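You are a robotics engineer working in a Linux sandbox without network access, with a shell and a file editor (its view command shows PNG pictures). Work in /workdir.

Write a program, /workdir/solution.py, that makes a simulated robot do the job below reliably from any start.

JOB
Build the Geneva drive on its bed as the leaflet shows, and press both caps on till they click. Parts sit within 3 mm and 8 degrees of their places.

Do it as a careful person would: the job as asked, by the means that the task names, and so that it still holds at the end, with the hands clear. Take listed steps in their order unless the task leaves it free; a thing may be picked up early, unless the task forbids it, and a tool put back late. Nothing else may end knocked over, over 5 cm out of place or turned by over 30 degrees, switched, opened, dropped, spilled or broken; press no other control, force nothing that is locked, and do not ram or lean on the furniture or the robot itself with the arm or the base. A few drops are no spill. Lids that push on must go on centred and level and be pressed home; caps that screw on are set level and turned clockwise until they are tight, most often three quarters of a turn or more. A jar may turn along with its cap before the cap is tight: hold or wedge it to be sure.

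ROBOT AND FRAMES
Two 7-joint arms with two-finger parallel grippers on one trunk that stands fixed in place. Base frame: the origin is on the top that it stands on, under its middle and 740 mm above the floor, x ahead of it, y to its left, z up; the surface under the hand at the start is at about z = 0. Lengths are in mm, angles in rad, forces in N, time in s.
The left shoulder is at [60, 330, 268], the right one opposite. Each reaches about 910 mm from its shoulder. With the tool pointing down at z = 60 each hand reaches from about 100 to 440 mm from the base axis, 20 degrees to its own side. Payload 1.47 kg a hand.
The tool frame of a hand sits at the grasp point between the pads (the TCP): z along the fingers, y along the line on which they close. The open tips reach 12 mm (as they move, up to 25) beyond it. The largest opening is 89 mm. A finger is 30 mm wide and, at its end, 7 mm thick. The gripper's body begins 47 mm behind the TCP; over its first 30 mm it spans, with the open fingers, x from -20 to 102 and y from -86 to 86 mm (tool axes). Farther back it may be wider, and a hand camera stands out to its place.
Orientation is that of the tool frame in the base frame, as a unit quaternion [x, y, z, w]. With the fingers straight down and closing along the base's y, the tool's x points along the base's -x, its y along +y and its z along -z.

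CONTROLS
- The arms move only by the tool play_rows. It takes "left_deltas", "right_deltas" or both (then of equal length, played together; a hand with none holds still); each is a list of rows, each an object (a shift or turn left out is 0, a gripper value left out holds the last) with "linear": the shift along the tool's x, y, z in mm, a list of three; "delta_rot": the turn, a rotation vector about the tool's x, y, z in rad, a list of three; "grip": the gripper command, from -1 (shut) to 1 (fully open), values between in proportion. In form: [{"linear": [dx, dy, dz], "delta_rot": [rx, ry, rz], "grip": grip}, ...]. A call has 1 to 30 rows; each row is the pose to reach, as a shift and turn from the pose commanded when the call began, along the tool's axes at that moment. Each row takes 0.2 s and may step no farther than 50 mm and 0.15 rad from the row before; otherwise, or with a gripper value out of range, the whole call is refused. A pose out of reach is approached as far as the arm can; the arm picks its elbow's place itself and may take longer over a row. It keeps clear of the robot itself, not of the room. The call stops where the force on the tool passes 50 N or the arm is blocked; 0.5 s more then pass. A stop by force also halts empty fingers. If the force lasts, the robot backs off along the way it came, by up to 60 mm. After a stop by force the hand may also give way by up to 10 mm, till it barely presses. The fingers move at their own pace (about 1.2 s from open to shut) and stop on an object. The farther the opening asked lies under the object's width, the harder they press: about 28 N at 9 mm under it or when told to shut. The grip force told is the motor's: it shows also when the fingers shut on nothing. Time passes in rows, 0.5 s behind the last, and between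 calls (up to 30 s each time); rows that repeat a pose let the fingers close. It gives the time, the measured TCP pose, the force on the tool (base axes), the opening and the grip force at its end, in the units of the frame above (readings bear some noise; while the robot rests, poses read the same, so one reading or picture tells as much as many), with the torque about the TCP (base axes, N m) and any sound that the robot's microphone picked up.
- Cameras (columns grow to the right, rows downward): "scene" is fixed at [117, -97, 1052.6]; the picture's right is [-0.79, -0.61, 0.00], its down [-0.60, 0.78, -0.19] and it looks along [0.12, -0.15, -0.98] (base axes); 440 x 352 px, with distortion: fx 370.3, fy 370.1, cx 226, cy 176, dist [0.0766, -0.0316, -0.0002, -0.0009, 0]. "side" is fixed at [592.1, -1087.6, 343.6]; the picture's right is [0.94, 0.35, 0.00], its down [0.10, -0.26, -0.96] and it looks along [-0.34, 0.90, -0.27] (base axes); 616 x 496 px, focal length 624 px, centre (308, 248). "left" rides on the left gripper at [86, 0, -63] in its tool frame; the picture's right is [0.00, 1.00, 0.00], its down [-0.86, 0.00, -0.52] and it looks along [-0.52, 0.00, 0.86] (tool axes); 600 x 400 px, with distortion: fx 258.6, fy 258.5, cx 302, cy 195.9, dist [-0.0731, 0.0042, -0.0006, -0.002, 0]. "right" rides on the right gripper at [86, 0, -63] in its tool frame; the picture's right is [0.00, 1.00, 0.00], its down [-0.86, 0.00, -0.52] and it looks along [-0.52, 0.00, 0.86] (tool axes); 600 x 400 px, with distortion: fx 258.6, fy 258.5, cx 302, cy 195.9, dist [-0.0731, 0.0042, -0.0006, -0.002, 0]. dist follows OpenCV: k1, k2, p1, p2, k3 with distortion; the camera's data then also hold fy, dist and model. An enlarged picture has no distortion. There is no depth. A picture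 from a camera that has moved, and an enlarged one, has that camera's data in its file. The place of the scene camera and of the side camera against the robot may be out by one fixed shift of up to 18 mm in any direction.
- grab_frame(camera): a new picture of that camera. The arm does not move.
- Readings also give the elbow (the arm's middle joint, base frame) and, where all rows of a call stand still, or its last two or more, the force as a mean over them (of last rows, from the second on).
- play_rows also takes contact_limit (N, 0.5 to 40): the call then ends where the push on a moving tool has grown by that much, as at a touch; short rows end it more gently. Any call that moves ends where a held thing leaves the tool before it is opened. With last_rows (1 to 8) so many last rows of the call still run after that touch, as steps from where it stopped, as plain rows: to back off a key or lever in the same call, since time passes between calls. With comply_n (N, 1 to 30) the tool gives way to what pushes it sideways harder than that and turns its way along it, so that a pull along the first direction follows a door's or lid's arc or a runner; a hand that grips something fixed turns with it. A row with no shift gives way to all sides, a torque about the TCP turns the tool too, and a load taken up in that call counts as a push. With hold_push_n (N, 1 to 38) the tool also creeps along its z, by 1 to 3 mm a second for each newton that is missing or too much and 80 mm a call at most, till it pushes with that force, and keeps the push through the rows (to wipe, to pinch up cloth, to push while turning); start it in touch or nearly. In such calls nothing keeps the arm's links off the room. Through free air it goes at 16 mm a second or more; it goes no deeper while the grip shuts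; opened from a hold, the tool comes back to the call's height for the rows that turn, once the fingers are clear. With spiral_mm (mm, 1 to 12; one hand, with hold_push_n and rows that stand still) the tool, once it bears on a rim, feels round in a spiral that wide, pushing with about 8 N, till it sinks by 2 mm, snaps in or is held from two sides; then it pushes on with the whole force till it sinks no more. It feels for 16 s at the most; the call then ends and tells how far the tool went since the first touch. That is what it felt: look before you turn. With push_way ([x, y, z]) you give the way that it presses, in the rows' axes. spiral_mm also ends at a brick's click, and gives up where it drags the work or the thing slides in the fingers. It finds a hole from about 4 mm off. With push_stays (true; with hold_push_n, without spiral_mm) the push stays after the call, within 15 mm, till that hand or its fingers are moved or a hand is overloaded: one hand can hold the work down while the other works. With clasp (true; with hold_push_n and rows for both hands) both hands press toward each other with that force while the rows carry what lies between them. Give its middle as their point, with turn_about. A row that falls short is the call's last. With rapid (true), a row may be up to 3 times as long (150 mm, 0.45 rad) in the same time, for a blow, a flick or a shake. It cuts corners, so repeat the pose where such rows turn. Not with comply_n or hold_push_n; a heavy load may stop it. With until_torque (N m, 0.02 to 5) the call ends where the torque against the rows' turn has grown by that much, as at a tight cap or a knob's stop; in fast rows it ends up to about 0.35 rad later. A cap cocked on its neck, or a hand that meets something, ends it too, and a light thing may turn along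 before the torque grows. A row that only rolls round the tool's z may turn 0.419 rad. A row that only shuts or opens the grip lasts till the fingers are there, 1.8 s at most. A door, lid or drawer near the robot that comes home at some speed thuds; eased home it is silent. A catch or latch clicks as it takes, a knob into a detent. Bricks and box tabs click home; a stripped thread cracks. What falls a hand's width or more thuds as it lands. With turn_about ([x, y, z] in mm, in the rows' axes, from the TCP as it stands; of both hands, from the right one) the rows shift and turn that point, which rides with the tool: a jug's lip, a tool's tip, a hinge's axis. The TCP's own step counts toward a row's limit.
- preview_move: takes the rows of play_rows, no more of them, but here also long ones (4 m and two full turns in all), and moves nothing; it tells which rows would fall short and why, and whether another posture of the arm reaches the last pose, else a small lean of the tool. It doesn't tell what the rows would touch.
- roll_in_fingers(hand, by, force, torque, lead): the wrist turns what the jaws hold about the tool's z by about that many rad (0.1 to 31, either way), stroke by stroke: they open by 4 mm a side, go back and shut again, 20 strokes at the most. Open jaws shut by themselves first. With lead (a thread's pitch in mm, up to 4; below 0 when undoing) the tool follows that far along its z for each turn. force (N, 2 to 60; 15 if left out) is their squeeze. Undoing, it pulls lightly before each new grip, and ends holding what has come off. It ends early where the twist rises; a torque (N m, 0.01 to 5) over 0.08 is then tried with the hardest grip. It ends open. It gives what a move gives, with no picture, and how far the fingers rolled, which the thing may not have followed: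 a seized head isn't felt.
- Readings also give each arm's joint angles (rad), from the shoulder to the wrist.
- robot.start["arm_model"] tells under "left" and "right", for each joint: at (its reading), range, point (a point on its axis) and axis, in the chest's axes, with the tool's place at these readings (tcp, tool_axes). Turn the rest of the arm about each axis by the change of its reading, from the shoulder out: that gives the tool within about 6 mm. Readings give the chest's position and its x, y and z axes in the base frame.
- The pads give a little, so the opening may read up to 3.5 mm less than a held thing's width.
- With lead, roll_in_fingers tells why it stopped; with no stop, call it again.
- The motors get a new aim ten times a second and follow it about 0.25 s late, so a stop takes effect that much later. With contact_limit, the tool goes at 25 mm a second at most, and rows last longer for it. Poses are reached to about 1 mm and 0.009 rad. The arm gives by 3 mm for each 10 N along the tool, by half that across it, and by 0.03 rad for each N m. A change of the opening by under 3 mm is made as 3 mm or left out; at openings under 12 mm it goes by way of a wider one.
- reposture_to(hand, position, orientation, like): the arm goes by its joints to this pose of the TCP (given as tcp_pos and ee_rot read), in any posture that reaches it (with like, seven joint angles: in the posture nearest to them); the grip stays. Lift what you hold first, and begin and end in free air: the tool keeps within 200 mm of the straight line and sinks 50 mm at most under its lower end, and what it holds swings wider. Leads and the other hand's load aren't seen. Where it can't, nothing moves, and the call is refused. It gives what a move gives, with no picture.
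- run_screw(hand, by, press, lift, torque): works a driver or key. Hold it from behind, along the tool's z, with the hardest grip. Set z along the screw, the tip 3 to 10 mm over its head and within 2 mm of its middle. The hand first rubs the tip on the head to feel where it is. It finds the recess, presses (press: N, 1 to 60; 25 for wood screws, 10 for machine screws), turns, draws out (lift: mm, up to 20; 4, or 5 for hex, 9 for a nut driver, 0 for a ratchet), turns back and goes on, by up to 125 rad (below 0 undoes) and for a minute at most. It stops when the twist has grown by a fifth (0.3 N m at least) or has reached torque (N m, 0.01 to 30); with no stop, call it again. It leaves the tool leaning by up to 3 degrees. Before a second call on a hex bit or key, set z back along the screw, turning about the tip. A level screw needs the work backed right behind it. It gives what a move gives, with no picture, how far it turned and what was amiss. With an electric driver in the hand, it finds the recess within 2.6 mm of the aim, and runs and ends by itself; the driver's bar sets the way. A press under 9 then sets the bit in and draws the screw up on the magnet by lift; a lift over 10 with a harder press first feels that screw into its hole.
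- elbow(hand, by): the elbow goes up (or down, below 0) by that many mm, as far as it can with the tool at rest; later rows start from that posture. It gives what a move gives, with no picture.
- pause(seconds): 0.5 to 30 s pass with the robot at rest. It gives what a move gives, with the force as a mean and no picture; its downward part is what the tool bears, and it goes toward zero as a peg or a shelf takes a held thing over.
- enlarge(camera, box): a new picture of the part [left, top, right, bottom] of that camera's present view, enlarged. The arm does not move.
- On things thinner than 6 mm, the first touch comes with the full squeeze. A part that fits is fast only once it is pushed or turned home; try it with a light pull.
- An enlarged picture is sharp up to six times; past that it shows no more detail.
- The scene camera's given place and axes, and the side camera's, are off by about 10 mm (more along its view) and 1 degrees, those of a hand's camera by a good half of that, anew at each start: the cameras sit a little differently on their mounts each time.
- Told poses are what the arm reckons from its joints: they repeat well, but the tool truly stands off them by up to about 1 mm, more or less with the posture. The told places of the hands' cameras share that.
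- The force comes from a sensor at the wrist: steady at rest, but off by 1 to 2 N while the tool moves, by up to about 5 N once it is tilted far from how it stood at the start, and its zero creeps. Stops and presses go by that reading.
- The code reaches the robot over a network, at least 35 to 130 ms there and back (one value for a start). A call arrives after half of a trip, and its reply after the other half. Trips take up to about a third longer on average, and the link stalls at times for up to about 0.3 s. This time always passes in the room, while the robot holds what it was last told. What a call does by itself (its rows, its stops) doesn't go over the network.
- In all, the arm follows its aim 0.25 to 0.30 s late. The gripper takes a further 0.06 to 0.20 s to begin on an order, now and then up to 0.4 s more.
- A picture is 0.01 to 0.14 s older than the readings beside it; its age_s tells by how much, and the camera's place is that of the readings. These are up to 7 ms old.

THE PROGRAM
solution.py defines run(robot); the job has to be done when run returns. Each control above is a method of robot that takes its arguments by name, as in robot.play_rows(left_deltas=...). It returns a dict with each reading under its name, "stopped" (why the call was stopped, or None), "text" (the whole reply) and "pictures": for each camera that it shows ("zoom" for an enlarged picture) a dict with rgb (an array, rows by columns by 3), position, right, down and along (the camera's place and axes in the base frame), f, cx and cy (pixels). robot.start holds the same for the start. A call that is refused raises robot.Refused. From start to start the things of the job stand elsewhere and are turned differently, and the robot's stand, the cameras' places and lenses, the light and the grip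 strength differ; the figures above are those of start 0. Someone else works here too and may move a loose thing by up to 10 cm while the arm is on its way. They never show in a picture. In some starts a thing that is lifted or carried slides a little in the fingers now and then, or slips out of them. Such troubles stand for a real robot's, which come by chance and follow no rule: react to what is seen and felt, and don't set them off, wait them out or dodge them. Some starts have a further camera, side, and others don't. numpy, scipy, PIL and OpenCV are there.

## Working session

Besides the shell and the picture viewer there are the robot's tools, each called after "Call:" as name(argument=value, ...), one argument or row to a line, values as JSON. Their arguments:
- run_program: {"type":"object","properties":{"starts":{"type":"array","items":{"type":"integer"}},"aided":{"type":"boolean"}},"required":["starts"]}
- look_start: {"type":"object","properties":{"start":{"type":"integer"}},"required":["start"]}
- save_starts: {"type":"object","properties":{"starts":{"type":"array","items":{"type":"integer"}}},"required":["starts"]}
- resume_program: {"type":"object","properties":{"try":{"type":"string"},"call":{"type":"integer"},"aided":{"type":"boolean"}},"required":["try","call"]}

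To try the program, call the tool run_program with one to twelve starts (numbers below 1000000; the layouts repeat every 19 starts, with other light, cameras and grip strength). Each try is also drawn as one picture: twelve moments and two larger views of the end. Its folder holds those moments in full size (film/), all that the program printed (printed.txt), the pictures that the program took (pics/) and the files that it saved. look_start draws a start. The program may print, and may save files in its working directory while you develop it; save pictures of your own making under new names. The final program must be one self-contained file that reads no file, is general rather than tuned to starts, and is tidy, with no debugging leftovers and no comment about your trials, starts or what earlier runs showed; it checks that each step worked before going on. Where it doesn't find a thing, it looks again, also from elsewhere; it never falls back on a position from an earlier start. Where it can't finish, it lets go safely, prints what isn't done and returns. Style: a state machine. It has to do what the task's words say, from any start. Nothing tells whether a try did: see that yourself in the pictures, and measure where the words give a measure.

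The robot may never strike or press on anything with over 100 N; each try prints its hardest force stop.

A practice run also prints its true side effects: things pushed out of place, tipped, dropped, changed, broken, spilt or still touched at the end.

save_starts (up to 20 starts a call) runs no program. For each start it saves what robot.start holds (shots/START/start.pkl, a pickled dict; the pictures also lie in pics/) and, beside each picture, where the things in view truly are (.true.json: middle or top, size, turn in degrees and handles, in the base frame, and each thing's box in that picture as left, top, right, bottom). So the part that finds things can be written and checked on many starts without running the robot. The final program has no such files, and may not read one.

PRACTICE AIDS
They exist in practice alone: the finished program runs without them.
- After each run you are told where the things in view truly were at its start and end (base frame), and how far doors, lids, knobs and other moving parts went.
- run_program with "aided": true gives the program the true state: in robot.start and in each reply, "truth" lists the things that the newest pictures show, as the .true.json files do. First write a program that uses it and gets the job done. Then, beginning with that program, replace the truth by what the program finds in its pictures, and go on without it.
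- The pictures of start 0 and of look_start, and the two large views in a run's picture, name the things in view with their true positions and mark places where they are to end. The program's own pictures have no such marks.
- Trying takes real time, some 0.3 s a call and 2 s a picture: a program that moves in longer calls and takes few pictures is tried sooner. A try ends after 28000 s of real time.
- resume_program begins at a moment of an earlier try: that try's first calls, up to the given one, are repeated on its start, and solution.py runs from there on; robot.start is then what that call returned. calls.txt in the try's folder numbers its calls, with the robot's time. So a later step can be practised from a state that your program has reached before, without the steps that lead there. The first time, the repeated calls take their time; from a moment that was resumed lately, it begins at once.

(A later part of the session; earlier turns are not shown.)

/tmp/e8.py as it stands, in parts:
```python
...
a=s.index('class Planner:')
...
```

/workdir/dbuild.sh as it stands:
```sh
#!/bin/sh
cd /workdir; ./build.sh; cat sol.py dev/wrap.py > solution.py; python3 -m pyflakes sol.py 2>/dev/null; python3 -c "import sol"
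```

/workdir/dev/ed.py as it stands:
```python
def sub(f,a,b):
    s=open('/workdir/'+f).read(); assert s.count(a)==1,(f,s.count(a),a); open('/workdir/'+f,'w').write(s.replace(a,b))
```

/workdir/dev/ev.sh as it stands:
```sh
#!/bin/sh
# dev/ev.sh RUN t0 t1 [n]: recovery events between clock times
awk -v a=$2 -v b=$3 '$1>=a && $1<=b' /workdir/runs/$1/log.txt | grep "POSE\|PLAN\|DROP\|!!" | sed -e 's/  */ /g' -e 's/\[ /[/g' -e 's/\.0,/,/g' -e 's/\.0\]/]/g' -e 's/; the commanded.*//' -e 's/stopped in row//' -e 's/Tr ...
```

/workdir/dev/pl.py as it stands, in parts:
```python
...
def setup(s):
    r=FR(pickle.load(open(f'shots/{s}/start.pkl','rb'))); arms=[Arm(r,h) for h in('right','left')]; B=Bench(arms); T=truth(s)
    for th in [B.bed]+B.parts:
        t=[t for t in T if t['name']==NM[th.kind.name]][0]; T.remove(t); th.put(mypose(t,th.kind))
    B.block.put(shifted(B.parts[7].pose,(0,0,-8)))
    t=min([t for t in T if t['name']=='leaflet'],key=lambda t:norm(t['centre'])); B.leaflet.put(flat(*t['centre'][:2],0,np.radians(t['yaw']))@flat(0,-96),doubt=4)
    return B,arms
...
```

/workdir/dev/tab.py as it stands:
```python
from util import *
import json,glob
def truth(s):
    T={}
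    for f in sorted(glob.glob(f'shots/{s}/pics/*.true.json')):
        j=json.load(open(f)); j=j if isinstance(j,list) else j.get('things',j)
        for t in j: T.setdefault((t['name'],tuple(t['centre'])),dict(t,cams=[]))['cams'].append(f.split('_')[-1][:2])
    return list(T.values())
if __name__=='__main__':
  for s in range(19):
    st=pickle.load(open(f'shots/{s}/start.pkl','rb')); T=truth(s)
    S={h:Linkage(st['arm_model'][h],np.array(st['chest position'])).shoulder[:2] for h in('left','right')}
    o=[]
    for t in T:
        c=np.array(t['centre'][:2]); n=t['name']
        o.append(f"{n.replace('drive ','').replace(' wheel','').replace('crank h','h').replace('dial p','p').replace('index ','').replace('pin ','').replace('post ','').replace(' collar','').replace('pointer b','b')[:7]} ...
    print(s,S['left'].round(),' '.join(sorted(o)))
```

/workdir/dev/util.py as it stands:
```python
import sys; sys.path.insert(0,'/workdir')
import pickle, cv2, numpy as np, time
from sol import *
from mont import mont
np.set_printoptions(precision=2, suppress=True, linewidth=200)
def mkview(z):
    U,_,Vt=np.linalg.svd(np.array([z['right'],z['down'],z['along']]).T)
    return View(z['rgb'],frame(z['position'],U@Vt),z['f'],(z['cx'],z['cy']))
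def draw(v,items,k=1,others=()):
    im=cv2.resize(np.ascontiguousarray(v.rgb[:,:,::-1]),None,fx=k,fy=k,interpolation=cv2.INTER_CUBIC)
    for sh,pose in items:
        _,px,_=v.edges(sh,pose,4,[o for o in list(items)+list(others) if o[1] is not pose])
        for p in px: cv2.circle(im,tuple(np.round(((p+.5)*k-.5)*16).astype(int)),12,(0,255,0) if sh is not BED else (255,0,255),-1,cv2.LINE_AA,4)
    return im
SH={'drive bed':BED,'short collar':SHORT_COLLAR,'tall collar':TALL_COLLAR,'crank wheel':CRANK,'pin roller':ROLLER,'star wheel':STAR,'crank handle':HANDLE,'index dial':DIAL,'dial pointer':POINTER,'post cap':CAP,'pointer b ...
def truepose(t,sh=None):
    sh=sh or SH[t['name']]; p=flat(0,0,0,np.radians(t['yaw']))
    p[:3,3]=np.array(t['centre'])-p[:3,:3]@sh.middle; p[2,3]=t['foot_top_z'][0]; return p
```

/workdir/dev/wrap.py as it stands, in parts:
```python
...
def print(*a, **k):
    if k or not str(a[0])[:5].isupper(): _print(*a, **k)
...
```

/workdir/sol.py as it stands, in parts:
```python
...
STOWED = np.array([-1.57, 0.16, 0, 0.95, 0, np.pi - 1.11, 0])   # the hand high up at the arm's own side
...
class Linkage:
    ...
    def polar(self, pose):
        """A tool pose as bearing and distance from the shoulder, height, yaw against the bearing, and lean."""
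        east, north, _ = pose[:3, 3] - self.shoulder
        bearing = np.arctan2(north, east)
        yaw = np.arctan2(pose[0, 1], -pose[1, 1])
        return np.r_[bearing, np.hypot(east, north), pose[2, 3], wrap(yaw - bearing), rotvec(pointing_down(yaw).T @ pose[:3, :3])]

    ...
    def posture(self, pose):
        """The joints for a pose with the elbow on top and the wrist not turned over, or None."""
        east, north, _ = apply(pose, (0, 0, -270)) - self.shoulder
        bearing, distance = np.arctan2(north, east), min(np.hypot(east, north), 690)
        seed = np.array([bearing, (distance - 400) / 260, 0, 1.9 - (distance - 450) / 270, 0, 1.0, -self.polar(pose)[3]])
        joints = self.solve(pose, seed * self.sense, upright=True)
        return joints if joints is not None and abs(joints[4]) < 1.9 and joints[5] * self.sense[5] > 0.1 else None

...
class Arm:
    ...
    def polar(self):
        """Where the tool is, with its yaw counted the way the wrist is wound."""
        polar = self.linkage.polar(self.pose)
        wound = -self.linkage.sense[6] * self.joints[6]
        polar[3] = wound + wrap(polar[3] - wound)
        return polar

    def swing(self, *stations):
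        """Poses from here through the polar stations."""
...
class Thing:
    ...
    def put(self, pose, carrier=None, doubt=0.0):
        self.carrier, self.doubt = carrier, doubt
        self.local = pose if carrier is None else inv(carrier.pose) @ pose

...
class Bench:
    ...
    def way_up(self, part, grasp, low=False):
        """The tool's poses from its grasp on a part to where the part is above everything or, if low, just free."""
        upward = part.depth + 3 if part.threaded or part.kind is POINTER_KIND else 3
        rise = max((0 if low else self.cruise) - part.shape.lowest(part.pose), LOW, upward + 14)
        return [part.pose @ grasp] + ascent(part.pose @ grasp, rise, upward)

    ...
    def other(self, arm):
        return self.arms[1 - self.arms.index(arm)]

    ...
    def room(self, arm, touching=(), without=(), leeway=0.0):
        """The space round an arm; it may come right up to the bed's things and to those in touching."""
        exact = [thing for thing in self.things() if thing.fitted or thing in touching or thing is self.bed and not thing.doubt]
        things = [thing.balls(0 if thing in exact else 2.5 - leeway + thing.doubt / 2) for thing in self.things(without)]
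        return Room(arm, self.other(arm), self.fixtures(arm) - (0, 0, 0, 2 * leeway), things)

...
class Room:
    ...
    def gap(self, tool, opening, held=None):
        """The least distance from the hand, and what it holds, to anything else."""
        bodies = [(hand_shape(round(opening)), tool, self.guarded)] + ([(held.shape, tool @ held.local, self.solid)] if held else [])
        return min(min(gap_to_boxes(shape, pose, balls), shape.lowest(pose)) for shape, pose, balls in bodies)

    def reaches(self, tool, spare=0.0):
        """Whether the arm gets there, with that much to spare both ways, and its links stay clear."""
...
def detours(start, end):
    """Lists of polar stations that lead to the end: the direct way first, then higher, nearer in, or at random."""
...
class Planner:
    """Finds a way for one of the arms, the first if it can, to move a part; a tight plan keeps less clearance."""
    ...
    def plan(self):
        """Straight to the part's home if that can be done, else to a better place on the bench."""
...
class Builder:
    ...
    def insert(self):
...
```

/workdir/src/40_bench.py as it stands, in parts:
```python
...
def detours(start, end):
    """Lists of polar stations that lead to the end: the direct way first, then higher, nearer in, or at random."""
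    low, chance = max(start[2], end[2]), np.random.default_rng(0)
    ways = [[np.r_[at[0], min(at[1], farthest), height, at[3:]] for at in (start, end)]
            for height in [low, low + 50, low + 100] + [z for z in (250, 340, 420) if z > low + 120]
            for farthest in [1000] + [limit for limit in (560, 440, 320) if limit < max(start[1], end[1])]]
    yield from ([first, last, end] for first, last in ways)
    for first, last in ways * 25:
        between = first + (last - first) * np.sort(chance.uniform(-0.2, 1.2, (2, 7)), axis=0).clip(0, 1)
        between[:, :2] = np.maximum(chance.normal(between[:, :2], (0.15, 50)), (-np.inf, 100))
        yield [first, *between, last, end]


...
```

```bash
cd /workdir; cat src/30_arm.py src/32_move.py
```

```text
# ------------------------------------------------------------------ the robot's body

WIDEST = 89.0
STOWED = np.array([-1.57, 0.16, 0, 0.95, 0, np.pi - 1.11, 0])   # the hand high up at the arm's own side
MAST = np.array([(0, 0, 25, 55), (0, 0, 70, 45), (45, 0, 100, 35), (0, 0, 100, 35), (-50, 0, 105, 35)]
                + [(-0.2 * (z - 100), 0, z, 25) for z in range(130, 900, 30)], float)


def tip_reach(opening):
    """How far the fingertips stand beyond the tool's centre; they swing back as the jaws open."""
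    return (55 ** 2 - (opening / 2 - 9) ** 2) ** 0.5 - 29.8


def blocks(boxes):
    return Shape(*(Prism(rectangle(x1 - x0, y1 - y0, (x0 + x1) / 2, (y0 + y1) / 2), z0, z1) for x0, x1, y0, y1, z0, z1 in boxes))


@cache
def fingers_shape(opening):
    """The two fingers with their links, in the tool's frame."""
    tip, half = tip_reach(opening), opening / 2
    links = ((15, half, half + 7, tip - 42, tip), (10, half + 5, half + 14, tip - 50, tip - 8),
             (14, half + 2, half + 24, tip - 60, tip - 35), (12, half, max(half + 42, 60), -70, tip - 52))
    return blocks((-width, width, *sorted((side * inner, side * outer)), z0, z1)
                  for side in (-1, 1) for width, inner, outer, z0, z1 in links)


@cache
def hand_shape(opening):
    """The whole gripper with its camera."""
    body = blocks([(-20, 20, -60, 60, -77, -47), (-38, 38, -62, 62, -175, -77), (-62, -30, -20, 20, -120, -70),
                   (68, 106, -16, 16, -100, -47), (30, 72, -8, 8, -125, -70)])
    return Shape(*body.prisms, *fingers_shape(opening).prisms)


def gap_to_boxes(shape, pose, balls):
    """The least distance between a shape's bounding boxes and some balls (x, y, z, radius)."""
    balls = balls[norm(balls[:, :3] - apply(pose, shape.middle), axis=1) < shape.radius + balls[:, 3] + 30]
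    points = (balls[:, None, :3] - pose[:3, 3]) @ pose[:3, :3]
    beyond = np.abs(points - shape.boxes[0]) - shape.boxes[1]
    distance = norm(np.maximum(beyond, 0), axis=2) + np.minimum(beyond.max(2), 0)
    return (distance - balls[:, 3:]).min(initial=30.0)


def gap_between(first, second):
    return (cdist(first[:, :3], second[:, :3]) - first[:, 3:] - second[:, 3]).min(initial=1e3)


class Linkage:
    """One arm's joints."""

    def __init__(self, model, chest):
        self.at = np.array(model["at"])
        self.low, self.high = np.array(model["range"]).T
        self.points, self.axes = np.array(model["point"]) + chest, unit(np.array(model["axis"]))
        self.tool = frame(np.array(model["tcp"]) + chest, Rotation.from_matrix(np.array(model["tool_axes"]).T).as_matrix())
        self.shoulder = self.points[0]
        self.sense = np.sign(self.forward(np.zeros(7))[2].sum(1))
        self.column = np.array([(*self.shoulder[:2], z, 63 if z < 30 else 55) for z in range(0, 280, 30)])

    def forward(self, joints):
        pose, points, axes = np.eye(4), np.empty((7, 3)), np.empty((7, 3))
        for k, (point, axis) in enumerate(zip(self.points, self.axes)):
            points[k], axes[k] = pose[:3, :3] @ point + pose[:3, 3], pose[:3, :3] @ axis
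            turn = spin(axis * (joints[k] - self.at[k]))
            pose = pose @ frame(point - turn @ point, turn)
        return pose @ self.tool, points, axes

    def solve(self, pose, joints, upright=False):
        """Joints near the given ones that reach the pose, with the elbow on top if upright; else None."""
        joints = np.array(joints, float)
        for _ in range(25):
            tool, points, axes = self.forward(joints)
            error = np.r_[(pose[:3, 3] - tool[:3, 3]) / 300, cv2.Rodrigues(pose[:3, :3] @ tool[:3, :3].T)[0][:, 0]]
            jacobian = np.r_[np.cross(axes, tool[:3, 3] - points).T / 300, axes.T]
            if upright:
                error, jacobian = np.r_[error, -joints[2]], np.r_[jacobian, np.eye(7)[2:3]]
            if np.abs(error).max() < 1e-3:
                return joints if ((joints > self.low + 0.06) & (joints < self.high - 0.06)).all() else None
            step = jacobian.T @ np.linalg.solve(jacobian @ jacobian.T + 1e-4 * np.eye(len(error)), error)
            joints += step * min(1.0, 0.5 / np.abs(step).max())
        return None

    def polar(self, pose):
        """A tool pose as bearing and distance from the shoulder, height, yaw against the bearing, and lean."""
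        east, north, _ = pose[:3, 3] - self.shoulder
        bearing = np.arctan2(north, east)
        yaw = np.arctan2(pose[0, 1], -pose[1, 1])
        return np.r_[bearing, np.hypot(east, north), pose[2, 3], wrap(yaw - bearing), rotvec(pointing_down(yaw).T @ pose[:3, :3])]

    def from_polar(self, polar):
        bearing, distance, z, yaw = polar[:4]
        position = self.shoulder + distance * np.array([np.cos(bearing), np.sin(bearing), 0])
        return frame((*position[:2], z), pointing_down(yaw + bearing) @ spin(polar[4:]))

    def posture(self, pose):
        """The joints for a pose with the elbow on top and the wrist not turned over, or None."""
        east, north, _ = apply(pose, (0, 0, -270)) - self.shoulder
        bearing, distance = np.arctan2(north, east), min(np.hypot(east, north), 690)
        seed = np.array([bearing, (distance - 400) / 260, 0, 1.9 - (distance - 450) / 270, 0, 1.0, -self.polar(pose)[3]])
        joints = self.solve(pose, seed * self.sense, upright=True)
        return joints if joints is not None and abs(joints[4]) < 1.9 and joints[5] * self.sense[5] > 0.1 else None

    def balls(self, joints):
        """Balls that cover the links from the shoulder to the wrist."""
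        tool, points, axes = self.forward(joints)
        shoulder, elbow, wrist = points[1], points[3], points[5]
        _, housing, upper, hinge, fore, across, _ = axes * self.sense[0]    # the arms are mirror images
        bow = -across
        runs = [(shoulder + 70 * housing, shoulder + 110 * upper + 70 * housing, 52),
                (shoulder + 130 * upper + 35 * housing, shoulder + 190 * upper, 52), (shoulder + 190 * upper, elbow, 52),
                (elbow - 55 * hinge, wrist - 260 * fore - 30 * hinge, 48), (wrist - 260 * fore, wrist - 170 * fore, 48),
                (wrist - 170 * fore + 40 * bow, wrist - 60 * fore + 85 * bow, 38), (wrist + 70 * bow, wrist, 46),
                (wrist, apply(tool, (0, 0, -265)), 46), (apply(tool, (0, 0, -275)), apply(tool, (0, 0, -165)), 44)]
        return np.vstack([np.c_[np.linspace(a, b, 4), np.full(4, radius)] for a, b, radius in runs])


def straight(start, end, step=45.0):
    """Poses along a straight line, each within a row's reach of the one before."""
    shift, turn = end[:3, 3] - start[:3, 3], rotvec(end @ inv(start))
    count = int(max(norm(shift) / step, norm(turn) / 0.14)) + 1
    return [nudged(start, np.r_[shift, turn] * k / count, start[:3, 3]) for k in range(1, count + 1)]


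class Arm:
    """One arm with its gripper and camera."""

    def __init__(self, robot, side):
        self.robot, self.side = robot, side
        self.linkage = Linkage(robot.start["arm_model"][side], np.array(robot.start["chest position"]))
        self.camera = Camera(robot, side)
        self.mount = inv(self.tool_pose(robot.start)) @ self.camera.whole.pose
        self.calibrated = self.stowed = self.clicked = False
        self.barred = []    # poses that it has failed to get to
        self.rest = self.linkage.forward(STOWED)[0]
        self.read(robot.start)

    def tool_pose(self, reply):
        return frame(reply[self.side + "_tcp_pos"], Rotation.from_quat(reply[self.side + "_ee_rot"]).as_matrix())

    def read(self, reply):
        self.pose, self.reply = self.tool_pose(reply), reply
        self.joints = np.array(reply[self.side + "_joint angles"])
        self.opening = reply[self.side + "_opening"]
        self.clicked |= "snap" in str(reply.get("heard"))
        self.camera.whole.pose = self.pose @ self.mount @ self.camera.fix

    def balls(self, joints):
        return np.vstack([self.linkage.column, self.linkage.balls(joints)])

    def polar(self):
        """Where the tool is, with its yaw counted the way the wrist is wound."""
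        polar = self.linkage.polar(self.pose)
        wound = -self.linkage.sense[6] * self.joints[6]
        polar[3] = wound + wrap(polar[3] - wound)
        return polar

    def swing(self, *stations):
        """Poses from here through the polar stations."""
        poses, stations = [], [self.polar(), *stations]
        for a, b in zip(stations, stations[1:]):
            way = b - a
            length = norm([way[0] * max(a[1], b[1]), way[1], way[2]])
            count = int(max(length / 45, norm([way[0] + way[3], norm(way[4:])]) / 0.135, abs(way[3]) / 0.2)) + 1
            poses += [self.linkage.from_polar(a + way * k / count) for k in range(1, count + 1)]
        return poses

    def rows(self, poses, **grip):
        rows, turn = [], np.zeros(3)
        for step in inv(self.pose) @ poses:
            short = rotvec(step)
            turn = min(short, short - TAU * unit(short), key=lambda other: norm(other - turn))
            rows.append({"linear": step[:3, 3].tolist(), "delta_rot": turn.tolist(), **grip})
        return {self.side + "_deltas": rows}

    def can(self, poses):
        """Asks the robot whether it would get through the poses."""
        sample = poses[::-(len(poses) // 30 + 1)][::-1]
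        return "fall short" not in self.robot.preview_move(**self.rows(sample))["text"]

    def play(self, poses, opening=None, **options):
        """Runs through the poses; tells whether it got to the last without being stopped."""
        grip = {} if opening is None else {"grip": float(np.clip(2 * opening / WIDEST - 1, -1, 1))}
        for k in range(0, len(poses), 20):
            batch = poses[k:k + 20]
            way = norm(batch[-1][:3, 3] - self.pose[:3, 3])
            self.read(self.robot.play_rows(**self.rows(batch, **grip), **options))
            miss = inv(self.pose) @ batch[-1]
            if self.reply["stopped"] or norm(miss[:3, 3]) > 4 + 0.02 * way or norm(rotvec(miss)) > 0.05:
                return False
        return True

    def move(self, pose, step=45.0, **options):
        return self.play(straight(self.pose, pose, step), **options)

    def lift(self, by, **options):
        return self.move(shifted(self.pose, (0, 0, by)), **options)

    def grip(self, opening):
        self.play([self.pose] * 2, opening)

    def wait(self, seconds):
        self.read(self.robot.pause(seconds=seconds))

    def holds(self, width):
        return -4.5 < self.opening - width < 2.5

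    def repose(self, pose, joints):
        self.read(self.robot.reposture_to(hand=self.side, position=pose[:3, 3].tolist(), like=list(map(float, joints)),
                                          orientation=Rotation.from_matrix(pose[:3, :3]).as_quat().tolist()))

    def straighten(self):
        """Brings the elbow and the shoulder back to their usual posture, with the tool at rest."""
        usual, forward = self.linkage.posture(self.pose), self.linkage.forward
        if usual is None or forward(usual)[1][3, 2] > forward(self.joints)[1][3, 2] + 10:
            self.read(self.robot.elbow(hand=self.side, by=200))
        if usual is not None and abs(self.joints[2]) > 0.3:
            if norm((forward((self.joints + usual) / 2)[0] - forward(self.joints)[0])[:3, 3]) < 9:
                with suppress(self.robot.Refused):
                    self.repose(self.pose, usual)

    def follow(self, poses, opening=None):
        """Runs a long way in stretches, since the posture drifts as it goes; tells whether it got there."""
        for stretch in np.array_split(np.array(poses), -(-len(poses) // 12)):
            if not self.play(stretch, opening):
                return False
            self.straighten()
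        return True

    @property
    def contorted(self):
        """Whether the shoulder or the wrist has turned over, so that the links aren't where they are planned to be."""
        return abs(self.joints[2]) > 1.5 or abs(self.joints[4]) > 2.1
```

```bash
cd /workdir; cat > dev/rt.py <<'EOF'
from pl import *
import sys
for s,k in ((5,2),(8,0),(17,5)):
    B,arms=setup(s)
    for p in B.parts[:k]: p.put(p.home,p.base); p.fitted=True
    p=B.parts[k]; pl=Planner(B,p,[B.main_arm,B.other(B.main_arm)]).plan(); a=pl.arm
    h1=B.way_up(p,pl.grasp)[-1]
    a.pose=a.rest; a.joints=STOWED; room=B.room(a)
    print(s,a.side,p.middle,a.polar(),a.linkage.polar(h1),room.gap(h1,89),room.reaches(h1))
    for k,st in enumerate(islice(detours(a.polar(),a.linkage.polar(h1)),4)):
        print(st[0][:3],' '.join(f"{room.gap(q,89):.0f}{'' if room.reaches(q) else 'P' if a.linkage.posture(q) is None else 'L'}" for q in a.swing(*st)))
EOF
python3 dev/rt.py
```

```text
5 right [185.  142.   21.5] [ -1.57 446.75 523.97  -0.    -0.     0.    -0.  ] [  1.31 488.3  133.62  -0.91   0.     0.    -0.  ] 4.275413606698962 True
[ -1.57 446.75 523.97] 30 30 30 30 30 30 30 30 30 30 30 30 30 30 30 30 30 30 30 30 30 30 30 30 30 30 30 30 30 30 30 30 30P 30 30 16 4 -2 -8 -13 -11 4
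[ -1.57 440.   523.97] 30 30 30 30 30 30 30 30 30 30 30 30 30 30 30 30 30 30 30 30 30 30 30 30 30 30 30 30 30 30 30 30 30 28 17 6 -4 -7 4
[ -1.57 320.   523.97] 30 30 30 30 30 30 30 30 30 30 30 30 30 30 30 30 30 30 30 30 30 30 30 30 30 30 30 30 30 30 30 16 4 4
[ -1.57 446.75 573.97] 30 30P 30P 30P 30P 30P 30P 30P 30P 30P 30P 30P 30P 30P 30P 30P 30P 30P 30P 30P 30P 30P 30P 30P 30P 30P 30P 30P 30P 30P 30P 30P 30P 30P 30P 30 30 17 5 -2 -8 -13 -12 4
8 left [ 316. -248.    4.] [  1.57 446.83 523.84   0.    -0.    -0.     0.  ] [ -1.15 632.06 114.55   0.04   0.     0.    -0.  ] 19.14331456299007 True
[  1.57 446.83 523.84] 30 30 30 30 30 30 30 30 30 30P 30P 30P 30P 30P 30P 30P 30P 30P 30P 30P 30P 30P 30P 30P 30P 30P 30P 30P 30P 30P 30P 30P 30P 30P 30P 30P 30P 30P 30P 30P 30P 30P 18P 4P 1 -2 -5 -5 2 19
[  1.57 446.83 523.84] 30 30 30 30 30 30 30 30 30 30 30 30 30 30P 30P 30P 30P 30P 30P 30P 30P 30P 30P 30P 30P 30P 30P 30P 30P 30P 30P 30P 30P 30P 30P 30P 30P 27 12 5 -0 -4 -5 2 19
[  1.57 440.   523.84] 30 30 30 30 30 30 30 30 30 30 30 30 30 30 30 30 30 30 30 30 30 30 30 30 30 30 30 30 30 30 30 30 30 25 12 1 -3 4 19
[  1.57 320.   523.84] 30 30 30 30 30 30 30 30 30 30 30 30 30 30 30 30 30 30 30 30 30 30 30 30 30 30 30 30 30 30 27 11 2 6 19
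17 right [190. 163.  20.] [ -1.57 446.75 523.76   0.     0.    -0.    -0.  ] [  1.31 491.01 130.66  -1.17   0.     0.     0.  ] 4.568847263321771 True
[ -1.57 446.75 523.76] 30 30 30 30 30 30 30 30 30 30 30 30 30 30 30 30 30 30 30 30 30 30 30 30 30 30 30 30 30 30 30P 30P 30P 30 30 14 3 -4 -10 -15 -12 5
[ -1.57 440.   523.76] 30 30 30 30 30 30 30 30 30 30 30 30 30 30 30 30 30 30 30 30 30 30 30 30 30 30 30 30 30 30 30 30 30 28 16 4 -5 -8 5
[ -1.57 320.   523.76] 30 30 30 30 30 30 30 30 30 30 30 30 30 30 30 30 30 30 30 30 30 30 30 30 30 30 30 30 30 30 30 15 3 5
[ -1.57 446.75 573.76] 30 30P 30P 30P 30P 30P 30P 30P 30P 30P 30P 30P 30P 30P 30P 30P 30P 30P 30P 30P 30P 30P 30P 30P 30P 30P 30P 30P 30P 30P 30P 30P 30P 30P 30P 30 30 16 3 -3 -9 -15 -12 5
```

```bash
cd /workdir; python3 - <<'EOF'
import sys; sys.path.insert(0,'dev')
from ed import sub
sub('src/40_bench.py','''    for first, last in ways * 25:
''','''    for first, last in ways * 20:
''')
sub('src/40_bench.py','''        yield [first, *between, last, end]
''','''        yield from ([first, *between, last, end], [*between, end])
''')
EOF
./dbuild.sh; (python3 dev/pl.py 0 1 2 3 4 5 6 7 8 > /tmp/a.txt & python3 dev/pl.py 9 10 11 12 13 14 15 16 17 18 > /tmp/b.txt; wait); cat /tmp/a.txt /tmp/b.txt
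```

```text
0 handl:r-21/11k 5s
1 short:r-11/11 rolle:r-21/11 5s
2 short:r-33/11 crank:r-21/11 4s
3 tall :r-11/11 crank:r-11/11 handl:r-11/11k 5s
4 short:l11/11 tall :l11/11 crank:l-11/11 rolle:l0/11 star :l32/11 handl:l0/11 dial:l0/11 point:l0/11 cap:l11/11 cap:l0/11 6s
5 short:r-29/11 cap:r-11/11 5s
6 tall :r-11/11 star :r-11/11 dial:r-11/11 point:r-21/11 cap:r-11/11 8s
7 tall :r11/11 star :r52/11 cap:r21/11 6s
8 short:l0/11 tall :l11/11 crank:l0/11 rolle:l0/11 star :r21/11 handl:l0/11 dial:l0/11 point:l0/11 cap:l0/11 cap:l0/11 6s
9 rolle:r-11/11 5s
10 short:l0/11 tall :l0/11 crank:l0/11 rolle:l11/11 star :l0/11 handl:l0/11 dial:l0/11 point:l0/11 cap:l0/11 cap:l0/11 5s
11 short:l0/11 tall :l11/11 crank:l0/11 rolle:l0/11 star :l52/11^340 handl:l0/11 dial:l0/11 point:l0/11 cap:l0/11 8s
12 rolle:r-29/11 cap:r-11/11 cap:r-11/11 4s
13 crank:r-21/11 4s
14 crank:r-21/11 handl:r-21/11 5s
15 tall :r11/11 crank:r-11/11 handl:r21/11k cap:l11/11 cap:r11/11 5s
16 star :r11/11 4s
17 star :r41/11 6s
18 short:l0/11 tall :l0/11 crank:l0/11 rolle:l0/11 star :l0/11 handl:l0/11 dial:l0/11 point:l0/11 cap:l11/11 cap:l0/11 4s
```

Call:
run_program(
  starts=[101,103,108,114,121,123,128,125,126,129,130,131],
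  aided=true,
)

```text
start 101: the program ran to its end; ended at 554 s after 448 calls; force stops 0; side effects: none; picture: runs/034_start101/film.png
truly, at the start (base frame, mm): drive bed middle [244.0, -219.0, 38.0], turned -134.0 degrees; short collar middle [407.0, -116.0, 4.0], turned 63.0 degrees; tall collar middle [369.0, -81.0, 9.0], turned 114.0 degrees; crank wheel middle [176.0, 81.0, 22.0], turned -144.0 degrees; pin roller middle [253.0, -62.0, 5.0], turned 45.0 degrees; star wheel middle [508.0, -319.0, 17.0], turned 52.0 degrees; crank handle middle [102.0, -110.0, 20.0], turned 147.0 degrees; index dial middle [332.0, -428.0, 5.0], turned 52.0 degrees; dial pointer middle [318.0, -16.0, 34.0], turned -40.0 degrees; post cap middle [455.0, -527.0, 8.0], turned 133.0 degrees; post cap middle [458.0, -93.0, 8.0], turned 44.0 degrees; leaflet middle [592.0, 1.0, 133.0], turned -47.0 degrees; pointer block middle [317.0, -15.0, 11.0], turned -40.0 degrees
truly, at the end (base frame, mm): drive bed middle [244.0, -219.0, 38.0], turned -134.0 degrees; short collar middle [280.0, -182.0, 19.0], turned 83.0 degrees; tall collar middle [231.0, -232.0, 24.0], turned 109.0 degrees; crank wheel middle [280.0, -182.0, 45.0], turned 47.0 degrees; pin roller middle [304.0, -156.0, 36.0], turned 30.0 degrees; star wheel middle [231.0, -232.0, 49.0], turned 46.0 degrees; crank handle middle [290.0, -171.0, 76.0], turned 47.0 degrees; index dial middle [231.0, -232.0, 61.0], turned 46.0 degrees; dial pointer middle [196.0, -269.0, 41.0], turned -134.0 degrees; post cap middle [280.0, -182.0, 74.0], turned -161.0 degrees; post cap middle [231.0, -232.0, 74.0], turned 57.0 degrees
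The Geneva drive is built.

start 103: the program ran to its end; ended at 601 s after 481 calls; force stops 0; side effects: none; picture: runs/034_start103/film.png
truly, at the start (base frame, mm): drive bed middle [500.0, 5.0, 38.0], turned 0.0 degrees; short collar middle [316.0, -248.0, 4.0], turned -34.0 degrees; tall collar middle [611.0, -129.0, 9.0], turned -39.0 degrees; crank wheel middle [220.0, 83.0, 22.0], turned -155.0 degrees; pin roller middle [290.0, -54.0, 5.0], turned -105.0 degrees; star wheel middle [797.0, -120.0, 17.0], turned -169.0 degrees; crank handle middle [458.0, -199.0, 20.0], turned -88.0 degrees; index dial middle [528.0, 147.0, 5.0], turned 85.0 degrees; dial pointer middle [379.0, 144.0, 33.0], turned 13.0 degrees; post cap middle [456.0, -117.0, 8.0], turned -11.0 degrees; post cap middle [685.0, 103.0, 8.0], turned -164.0 degrees; pointer block middle [378.0, 144.0, 11.0], turned 13.0 degrees; leaflet middle [596.0, 324.0, 133.0], turned 7.0 degrees
truly, at the end (base frame, mm): drive bed middle [500.0, 5.0, 38.0], turned 0.0 degrees; short collar middle [448.0, 5.0, 19.0], turned -32.0 degrees; tall collar middle [518.0, 5.0, 24.0], turned -1.0 degrees; crank wheel middle [448.0, 5.0, 45.0], turned -180.0 degrees; pin roller middle [413.0, 5.0, 36.0], turned -49.0 degrees; star wheel middle [518.0, 5.0, 49.0], turned 180.0 degrees; crank handle middle [434.0, 5.0, 76.0], turned -180.0 degrees; index dial middle [518.0, 5.0, 61.0], turned 60.0 degrees; dial pointer middle [570.0, 5.0, 41.0], turned 0.0 degrees; post cap middle [448.0, 5.0, 74.0], turned -25.0 degrees; post cap middle [518.0, 5.0, 74.0], turned -161.0 degrees
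The Geneva drive is built.

start 108: the program ran to its end; ended at 618 s after 502 calls; force stops 0; side effects: none; picture: runs/034_start108/film.png
truly, at the start (base frame, mm): drive bed middle [316.0, -228.0, 38.0], turned -44.0 degrees; short collar middle [353.0, -77.0, 4.0], turned 91.0 degrees; tall collar middle [408.0, -411.0, 9.0], turned -27.0 degrees; crank wheel middle [202.0, -347.0, 22.0], turned 51.0 degrees; pin roller middle [245.0, -73.0, 5.0], turned 177.0 degrees; star wheel middle [484.0, -329.0, 17.0], turned -33.0 degrees; crank handle middle [139.0, -98.0, 20.0], turned 143.0 degrees; index dial middle [521.0, -199.0, 5.0], turned 125.0 degrees; dial pointer middle [156.0, 10.0, 34.0], turned -36.0 degrees; post cap middle [443.0, -131.0, 8.0], turned 95.0 degrees; post cap middle [459.0, -448.0, 8.0], turned -37.0 degrees; leaflet middle [517.0, 13.0, 133.0], turned -44.0 degrees; pointer block middle [154.0, 11.0, 11.0], turned -36.0 degrees
truly, at the end (base frame, mm): drive bed middle [316.0, -228.0, 38.0], turned -44.0 degrees; short collar middle [279.0, -191.0, 19.0], turned 66.0 degrees; tall collar middle [329.0, -240.0, 24.0], turned -16.0 degrees; crank wheel middle [279.0, -191.0, 45.0], turned 134.0 degrees; star wheel middle [329.0, -241.0, 49.0], turned -44.0 degrees; crank handle middle [270.0, -181.0, 76.0], turned 134.0 degrees; index dial middle [329.0, -240.0, 61.0], turned -164.0 degrees; dial pointer middle [365.0, -277.0, 41.0], turned -45.0 degrees; post cap middle [279.0, -192.0, 74.0], turned 85.0 degrees; post cap middle [329.0, -241.0, 74.0], turned -18.0 degrees
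The Geneva drive is built.

start 114: the program ran to its end; ended at 893 s after 673 calls; force stops 0; side effects: none; picture: runs/034_start114/film.png
truly, at the start (base frame, mm): drive bed middle [322.0, -333.0, 38.0], turned -125.0 degrees; short collar middle [166.0, 140.0, 4.0], turned 165.0 degrees; tall collar middle [447.0, -77.0, 9.0], turned -101.0 degrees; crank wheel middle [173.0, -5.0, 22.0], turned -137.0 degrees; pin roller middle [291.0, -170.0, 5.0], turned 36.0 degrees; star wheel middle [564.0, -427.0, 17.0], turned -37.0 degrees; crank handle middle [103.0, -174.0, 20.0], turned -180.0 degrees; index dial middle [454.0, -214.0, 5.0], turned 61.0 degrees; dial pointer middle [339.0, 2.0, 33.0], turned -29.0 degrees; post cap middle [541.0, -214.0, 8.0], turned -89.0 degrees; post cap middle [454.0, -599.0, 8.0], turned -78.0 degrees; leaflet middle [588.0, 12.0, 133.0], turned -46.0 degrees; pointer block middle [337.0, 3.0, 11.0], turned -29.0 degrees
truly, at the end (base frame, mm): drive bed middle [322.0, -333.0, 38.0], turned -125.0 degrees; short collar middle [352.0, -291.0, 19.0], turned 131.0 degrees; tall collar middle [312.0, -348.0, 24.0], turned -89.0 degrees; crank wheel middle [352.0, -291.0, 45.0], turned 54.0 degrees; pin roller middle [372.0, -262.0, 36.0], turned 64.0 degrees; star wheel middle [312.0, -348.0, 49.0], turned -6.0 degrees; crank handle middle [361.0, -279.0, 76.0], turned 54.0 degrees; index dial middle [312.0, -348.0, 61.0], turned 54.0 degrees; dial pointer middle [282.0, -390.0, 41.0], turned -125.0 degrees; post cap middle [352.0, -291.0, 74.0], turned -9.0 degrees; post cap middle [312.0, -348.0, 74.0], turned -70.0 degrees
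The Geneva drive is built.

start 121: the program ran to its end; ended at 514 s after 405 calls; force stops 0; side effects: none; picture: runs/034_start121/film.png
truly, at the start (base frame, mm): drive bed middle [488.0, -67.0, 38.0], turned 91.0 degrees; short collar middle [620.0, 90.0, 4.0], turned -168.0 degrees; tall collar middle [704.0, 50.0, 9.0], turned -107.0 degrees; crank wheel middle [228.0, -1.0, 22.0], turned -63.0 degrees; pin roller middle [363.0, -144.0, 5.0], turned -53.0 degrees; star wheel middle [858.0, 10.0, 17.0], turned -21.0 degrees; crank handle middle [478.0, -307.0, 20.0], turned -41.0 degrees; index dial middle [699.0, -88.0, 5.0], turned -49.0 degrees; dial pointer middle [358.0, 82.0, 34.0], turned 1.0 degrees; post cap middle [822.0, -248.0, 8.0], turned -103.0 degrees; post cap middle [597.0, -88.0, 8.0], turned -56.0 degrees; pointer block middle [356.0, 82.0, 11.0], turned 1.0 degrees; leaflet middle [571.0, 258.0, 133.0], turned -2.0 degrees
truly, at the end (base frame, mm): drive bed middle [488.0, -67.0, 38.0], turned 91.0 degrees; short collar middle [489.0, -119.0, 19.0], turned -176.0 degrees; tall collar middle [487.0, -49.0, 24.0], turned -52.0 degrees; crank wheel middle [489.0, -119.0, 45.0], turned -89.0 degrees; pin roller middle [490.0, -154.0, 36.0], turned 8.0 degrees; star wheel middle [487.0, -49.0, 49.0], turned -88.0 degrees; crank handle middle [490.0, -134.0, 76.0], turned -89.0 degrees; index dial middle [487.0, -49.0, 61.0], turned -28.0 degrees; dial pointer middle [486.0, 2.0, 41.0], turned 91.0 degrees; post cap middle [487.0, -49.0, 74.0], turned -120.0 degrees; post cap middle [489.0, -119.0, 74.0], turned -10.0 degrees
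The Geneva drive is built.

start 123: the program ran to its end; ended at 655 s after 515 calls; force stops 0; side effects: none; picture: runs/034_start123/film.png
truly, at the start (base frame, mm): drive bed middle [395.0, -155.0, 38.0], turned 38.0 degrees; short collar middle [260.0, -127.0, 4.0], turned 120.0 degrees; tall collar middle [597.0, -317.0, 9.0], turned 60.0 degrees; crank wheel middle [144.0, -83.0, 22.0], turned 101.0 degrees; pin roller middle [232.0, -226.0, 5.0], turned -89.0 degrees; star wheel middle [308.0, -394.0, 17.0], turned 65.0 degrees; crank handle middle [90.0, 115.0, 20.0], turned 73.0 degrees; index dial middle [513.0, -370.0, 5.0], turned 47.0 degrees; dial pointer middle [270.0, 20.0, 34.0], turned -33.0 degrees; post cap middle [433.0, -352.0, 8.0], turned -154.0 degrees; post cap middle [607.0, -483.0, 8.0], turned -145.0 degrees; leaflet middle [523.0, 46.0, 133.0], turned -46.0 degrees; pointer block middle [269.0, 21.0, 11.0], turned -33.0 degrees
truly, at the end (base frame, mm): drive bed middle [395.0, -155.0, 38.0], turned 38.0 degrees; short collar middle [354.0, -187.0, 19.0], turned 121.0 degrees; tall collar middle [410.0, -144.0, 24.0], turned 71.0 degrees; crank wheel middle [354.0, -187.0, 45.0], turned -141.0 degrees; pin roller middle [327.0, -209.0, 36.0], turned -93.0 degrees; star wheel middle [409.0, -144.0, 49.0], turned 98.0 degrees; crank handle middle [344.0, -195.0, 76.0], turned -141.0 degrees; index dial middle [409.0, -144.0, 61.0], turned 38.0 degrees; dial pointer middle [450.0, -113.0, 41.0], turned 38.0 degrees; post cap middle [354.0, -187.0, 74.0], turned -139.0 degrees; post cap middle [409.0, -144.0, 74.0], turned -123.0 degrees
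The Geneva drive is built.

start 128: the program ran to its end; ended at 595 s after 467 calls; force stops 0; side effects: none; picture: runs/034_start128/film.png
truly, at the start (base frame, mm): drive bed middle [330.0, -370.0, 38.0], turned 120.0 degrees; short collar middle [266.0, 134.0, 4.0], turned -169.0 degrees; tall collar middle [561.0, -151.0, 9.0], turned 132.0 degrees; crank wheel middle [-40.0, -214.0, 22.0], turned -51.0 degrees; pin roller middle [326.0, -20.0, 5.0], turned 95.0 degrees; star wheel middle [505.0, -270.0, 17.0], turned -52.0 degrees; crank handle middle [111.0, -17.0, 20.0], turned 168.0 degrees; index dial middle [409.0, -45.0, 5.0], turned 119.0 degrees; dial pointer middle [212.0, 60.0, 33.0], turned -65.0 degrees; post cap middle [261.0, -166.0, 8.0], turned -128.0 degrees; post cap middle [478.0, -449.0, 8.0], turned 127.0 degrees; leaflet middle [518.0, 98.0, 133.0], turned -48.0 degrees; pointer block middle [212.0, 61.0, 11.0], turned -65.0 degrees
truly, at the end (base frame, mm): drive bed middle [330.0, -370.0, 38.0], turned 120.0 degrees; short collar middle [356.0, -415.0, 19.0], turned 79.0 degrees; tall collar middle [321.0, -355.0, 24.0], turned -157.0 degrees; crank wheel middle [356.0, -416.0, 45.0], turned -60.0 degrees; pin roller middle [374.0, -446.0, 36.0], turned -10.0 degrees; star wheel middle [321.0, -355.0, 49.0], turned -60.0 degrees; crank handle middle [363.0, -427.0, 76.0], turned -60.0 degrees; index dial middle [321.0, -355.0, 61.0], turned 120.0 degrees; dial pointer middle [295.0, -310.0, 41.0], turned 120.0 degrees; post cap middle [356.0, -415.0, 74.0], turned 155.0 degrees; post cap middle [321.0, -355.0, 74.0], turned 127.0 degrees
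The Geneva drive is built.

start 125: the program ran to its end; ended at 567 s after 457 calls; force stops 0; side effects: none; picture: runs/034_start125/film.png
truly, at the start (base frame, mm): drive bed middle [583.0, 37.0, 38.0], turned 90.0 degrees; short collar middle [423.0, -135.0, 4.0], turned 56.0 degrees; tall collar middle [726.0, 30.0, 9.0], turned 136.0 degrees; crank wheel middle [271.0, 122.0, 22.0], turned 167.0 degrees; pin roller middle [169.0, -94.0, 5.0], turned 60.0 degrees; star wheel middle [848.0, -32.0, 17.0], turned -142.0 degrees; crank handle middle [370.0, -32.0, 20.0], turned 142.0 degrees; index dial middle [491.0, -125.0, 5.0], turned 153.0 degrees; dial pointer middle [410.0, 107.0, 34.0], turned 29.0 degrees; post cap middle [736.0, -154.0, 8.0], turned -3.0 degrees; post cap middle [474.0, -16.0, 8.0], turned -66.0 degrees; pointer block middle [409.0, 106.0, 11.0], turned 29.0 degrees; leaflet middle [612.0, 282.0, 133.0], turned -5.0 degrees
truly, at the end (base frame, mm): drive bed middle [583.0, 37.0, 38.0], turned 90.0 degrees; short collar middle [584.0, -15.0, 19.0], turned 65.0 degrees; tall collar middle [583.0, 54.0, 24.0], turned 106.0 degrees; crank wheel middle [583.0, -15.0, 45.0], turned -89.0 degrees; pin roller middle [584.0, -51.0, 36.0], turned 61.0 degrees; star wheel middle [583.0, 55.0, 49.0], turned -90.0 degrees; crank handle middle [584.0, -29.0, 76.0], turned -89.0 degrees; index dial middle [583.0, 54.0, 61.0], turned 150.0 degrees; dial pointer middle [582.0, 105.0, 40.0], turned 90.0 degrees; post cap middle [583.0, -15.0, 74.0], turned 53.0 degrees; post cap middle [583.0, 55.0, 74.0], turned -68.0 degrees
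The Geneva drive is built.

start 126: the program ran to its end; ended at 588 s after 474 calls; force stops 0; side effects: none; picture: runs/034_start126/film.png
truly, at the start (base frame, mm): drive bed middle [348.0, -275.0, 38.0], turned -39.0 degrees; short collar middle [177.0, -125.0, 4.0], turned 12.0 degrees; tall collar middle [438.0, -172.0, 9.0], turned -60.0 degrees; crank wheel middle [166.0, 35.0, 22.0], turned 25.0 degrees; pin roller middle [86.0, -215.0, 5.0], turned -117.0 degrees; star wheel middle [585.0, -396.0, 17.0], turned 166.0 degrees; crank handle middle [405.0, -72.0, 20.0], turned 123.0 degrees; index dial middle [381.0, -541.0, 5.0], turned 132.0 degrees; dial pointer middle [292.0, -28.0, 33.0], turned -65.0 degrees; post cap middle [251.0, -379.0, 8.0], turned -178.0 degrees; post cap middle [235.0, -431.0, 8.0], turned 42.0 degrees; leaflet middle [552.0, -7.0, 133.0], turned -46.0 degrees; pointer block middle [291.0, -26.0, 11.0], turned -65.0 degrees
truly, at the end (base frame, mm): drive bed middle [348.0, -275.0, 38.0], turned -39.0 degrees; short collar middle [307.0, -242.0, 19.0], turned -21.0 degrees; tall collar middle [361.0, -286.0, 24.0], turned -58.0 degrees; crank wheel middle [307.0, -242.0, 45.0], turned 139.0 degrees; pin roller middle [281.0, -219.0, 36.0], turned 89.0 degrees; star wheel middle [361.0, -286.0, 49.0], turned 141.0 degrees; crank handle middle [297.0, -233.0, 76.0], turned 139.0 degrees; index dial middle [361.0, -286.0, 61.0], turned 141.0 degrees; dial pointer middle [402.0, -318.0, 41.0], turned -39.0 degrees; post cap middle [362.0, -286.0, 74.0], turned 178.0 degrees; post cap middle [307.0, -242.0, 74.0], turned 32.0 degrees
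The Geneva drive is built.

start 129: the program ran to its end; ended at 551 s after 416 calls; force stops 0; side effects: none; picture: runs/034_start129/film.png
truly, at the start (base frame, mm): drive bed middle [418.0, -176.0, 38.0], turned 141.0 degrees; short collar middle [213.0, -67.0, 4.0], turned 154.0 degrees; tall collar middle [653.0, 98.0, 9.0], turned 89.0 degrees; crank wheel middle [63.0, 146.0, 22.0], turned -60.0 degrees; pin roller middle [250.0, -23.0, 5.0], turned -119.0 degrees; star wheel middle [630.0, -97.0, 17.0], turned -106.0 degrees; crank handle middle [32.0, -90.0, 20.0], turned 22.0 degrees; index dial middle [338.0, 75.0, 5.0], turned 89.0 degrees; dial pointer middle [192.0, 145.0, 34.0], turned -19.0 degrees; post cap middle [760.0, 50.0, 8.0], turned -96.0 degrees; post cap middle [764.0, -146.0, 8.0], turned 61.0 degrees; leaflet middle [374.0, 351.0, 133.0], turned 1.0 degrees; pointer block middle [191.0, 146.0, 11.0], turned -19.0 degrees
truly, at the end (base frame, mm): drive bed middle [419.0, -176.0, 38.0], turned 141.0 degrees; short collar middle [459.0, -208.0, 19.0], turned 113.0 degrees; tall collar middle [405.0, -164.0, 24.0], turned 7.0 degrees; crank wheel middle [459.0, -208.0, 45.0], turned -37.0 degrees; pin roller middle [487.0, -229.0, 36.0], turned 140.0 degrees; star wheel middle [404.0, -164.0, 49.0], turned -99.0 degrees; crank handle middle [470.0, -217.0, 76.0], turned -37.0 degrees; index dial middle [405.0, -164.0, 61.0], turned 82.0 degrees; dial pointer middle [364.0, -132.0, 41.0], turned 141.0 degrees; post cap middle [404.0, -165.0, 74.0], turned -36.0 degrees; post cap middle [459.0, -208.0, 74.0], turned 4.0 degrees
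The Geneva drive is built.

start 130: the program ran to its end; ended at 519 s after 410 calls; force stops 0; side effects: none; picture: runs/034_start130/film.png
truly, at the start (base frame, mm): drive bed middle [498.0, -33.0, 38.0], turned 9.0 degrees; short collar middle [460.0, -201.0, 4.0], turned -126.0 degrees; tall collar middle [486.0, 177.0, 9.0], turned 162.0 degrees; crank wheel middle [177.0, -31.0, 22.0], turned 80.0 degrees; pin roller middle [198.0, 72.0, 5.0], turned -31.0 degrees; star wheel middle [742.0, -30.0, 17.0], turned -99.0 degrees; crank handle middle [366.0, -238.0, 20.0], turned 164.0 degrees; index dial middle [555.0, 118.0, 5.0], turned -87.0 degrees; dial pointer middle [393.0, 152.0, 34.0], turned -7.0 degrees; post cap middle [726.0, -146.0, 8.0], turned 72.0 degrees; post cap middle [614.0, -156.0, 8.0], turned -103.0 degrees; pointer block middle [392.0, 152.0, 11.0], turned -7.0 degrees; leaflet middle [531.0, 342.0, 133.0], turned 3.0 degrees
truly, at the end (base frame, mm): drive bed middle [498.0, -33.0, 38.0], turned 9.0 degrees; short collar middle [446.0, -41.0, 19.0], turned -121.0 degrees; tall collar middle [515.0, -30.0, 24.0], turned 161.0 degrees; crank wheel middle [446.0, -42.0, 45.0], turned -170.0 degrees; pin roller middle [412.0, -48.0, 36.0], turned -90.0 degrees; star wheel middle [516.0, -30.0, 49.0], turned -111.0 degrees; crank handle middle [433.0, -44.0, 76.0], turned -170.0 degrees; index dial middle [516.0, -30.0, 61.0], turned -111.0 degrees; dial pointer middle [566.0, -22.0, 41.0], turned 9.0 degrees; post cap middle [515.0, -30.0, 74.0], turned 81.0 degrees; post cap middle [446.0, -42.0, 74.0], turned -76.0 degrees
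The Geneva drive is built.

start 131: the program ran to its end; ended at 530 s after 431 calls; force stops 2, the hardest at 96 N; side effects: none; picture: runs/034_start131/film.png
truly, at the start (base frame, mm): drive bed middle [494.0, -196.0, 38.0], turned -11.0 degrees; short collar middle [435.0, 21.0, 4.0], turned 84.0 degrees; tall collar middle [455.0, 159.0, 9.0], turned -11.0 degrees; crank wheel middle [253.0, 54.0, 22.0], turned -107.0 degrees; pin roller middle [350.0, 61.0, 5.0], turned 32.0 degrees; star wheel middle [810.0, 41.0, 17.0], turned 92.0 degrees; crank handle middle [190.0, 163.0, 20.0], turned -97.0 degrees; index dial middle [535.0, -1.0, 5.0], turned 55.0 degrees; dial pointer middle [380.0, 134.0, 34.0], turned 4.0 degrees; post cap middle [562.0, 155.0, 8.0], turned -174.0 degrees; post cap middle [693.0, -144.0, 8.0], turned 128.0 degrees; pointer block middle [378.0, 134.0, 11.0], turned 4.0 degrees; leaflet middle [605.0, 324.0, 133.0], turned 4.0 degrees
truly, at the end (base frame, mm): drive bed middle [493.0, -196.0, 38.0], turned -11.0 degrees; short collar middle [442.0, -186.0, 19.0], turned 70.0 degrees; tall collar middle [511.0, -199.0, 24.0], turned -5.0 degrees; crank wheel middle [443.0, -186.0, 45.0], turned 168.0 degrees; pin roller middle [408.0, -179.0, 36.0], turned -41.0 degrees; star wheel middle [511.0, -200.0, 49.0], turned 50.0 degrees; crank handle middle [428.0, -183.0, 76.0], turned 168.0 degrees; index dial middle [511.0, -200.0, 61.0], turned 50.0 degrees; dial pointer middle [562.0, -209.0, 41.0], turned -11.0 degrees; post cap middle [511.0, -199.0, 74.0], turned -179.0 degrees; post cap middle [442.0, -186.0, 74.0], turned 122.0 degrees
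The Geneva drive is built.
```

```bash
cd /workdir; cp -r src src_034; cat dev/sum.sh; dev/sum.sh 034
```

```text
#!/bin/sh
# dev/sum.sh RUN : events of all starts of a run
cd /workdir; for d in runs/$1_*; do echo "== ${d##*start} $(tail -1 $d/printed.txt | cut -c1-50)"; dev/ev.sh ${d#runs/} 0 9000 ${2:-14} | sed 's/(\(left\|right\) hand): the held thing left the tool/SLIP/'; done
== 101 The Geneva drive is built.
 357 #297 POSE80 dial 0.78 at [418 -459 5. ] tilt 0 true [([418, -459, 5], 0)]
== 103 The Geneva drive is built.
 115 #86 !!  3 SLIP
 137 #108 POSE22 short collar 0.74 at [368 -181 4. ] tilt 0 true [([369, -181, 4], 0)]
== 108 The Geneva drive is built.
 101 #81 !! it is not in the hand
 122 #102 POSE19 short collar 0.73 at [353 -74 4. ] tilt 0 true [([353, -75, 4], 0)]
 149 #115 !!  4 SLIP
 168 #135 POSE25 short collar 0.71 at [352 -91 4. ] tilt 0 true [([353, -92, 4], 0)]
 196 #149 !!  5 SLIP
 214 #164 POSE30 short collar 0.72 at [298 -167 19.6] tilt 0 true [([298, -168, 19], 0)]
== 114 The Geneva drive is built.
 150 #125 !! it stops 10 mm short
 309 #255 !! it is not in the hand
 334 #277 POSE72 handle 0.67 at [41 -81 13.1] tilt 98 true [([42, -82, 12], 96)]
 334 #277 PLAN  52 end tilt 52 part 98
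 411 #321 POSE79 handle 0.64 at [184 -16 12.9] tilt 97 true [([185, -16, 12], 96)]
 411 #321 PLAN  4 end tilt 63 part 34
 486 #366 POSE86 handle 0.72 at [175 -56 20. ] tilt 0 true [([175, -56, 20], 0)]
 647 #481 !!  5 SLIP
 667 #501 POSE122 cap 0.72 at [429 -259 7.5] tilt 180 true [([430, -259, 8], 180), ([454, -599, 8], 0)]
 667 #501 PLAN  7 end tilt 63 part 110
 728 #546 POSE129 cap 0.78 at [393 -165. 9.9] tilt 90 true [([393, -165, 10], 90), ([454, -599, 8], 0)]
 728 #546 PLAN  5 end tilt 63 part 27
 783 #589 POSE136 cap 0.75 at [374 -125. 7.5] tilt 0 true [([374, -125, 8], 0), ([454, -599, 8], 0)]
== 121 The Geneva drive is built.
== 123 The Geneva drive is built.
 97 #73 !! it is not in the hand
 119 #94 POSE18 short collar 0.78 at [261 -123 4. ] tilt 0 true [([261, -124, 4], 0)]
 180 #138 !! it is not in the hand
 202 #159 POSE35 tall collar 0.78 at [524 -222 8.5] tilt 0 true [([523, -224, 9], 0)]
 386 #307 !!  6 SLIP
 411 #329 POSE80 handle 0.76 at [136 93 20. ] tilt 0 true [([136, 93, 20], 0)]
== 125 The Geneva drive is built.
 395 #325 !! it stops 2 mm short
== 126 The Geneva drive is built.
 257 #206 POSE51 roller 0.82 at [289 -134 5. ] tilt 0 true [([290, -134, 5], 0)]
== 128 The Geneva drive is built.
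 111 #82 !!  7 SLIP
 134 #103 POSE22 short collar 0.75 at [365 22 4. ] tilt 0 true [([366, 23, 4], 0)]
== 129 The Geneva drive is built.
== 130 The Geneva drive is built.
== 131 The Geneva drive is built.
```

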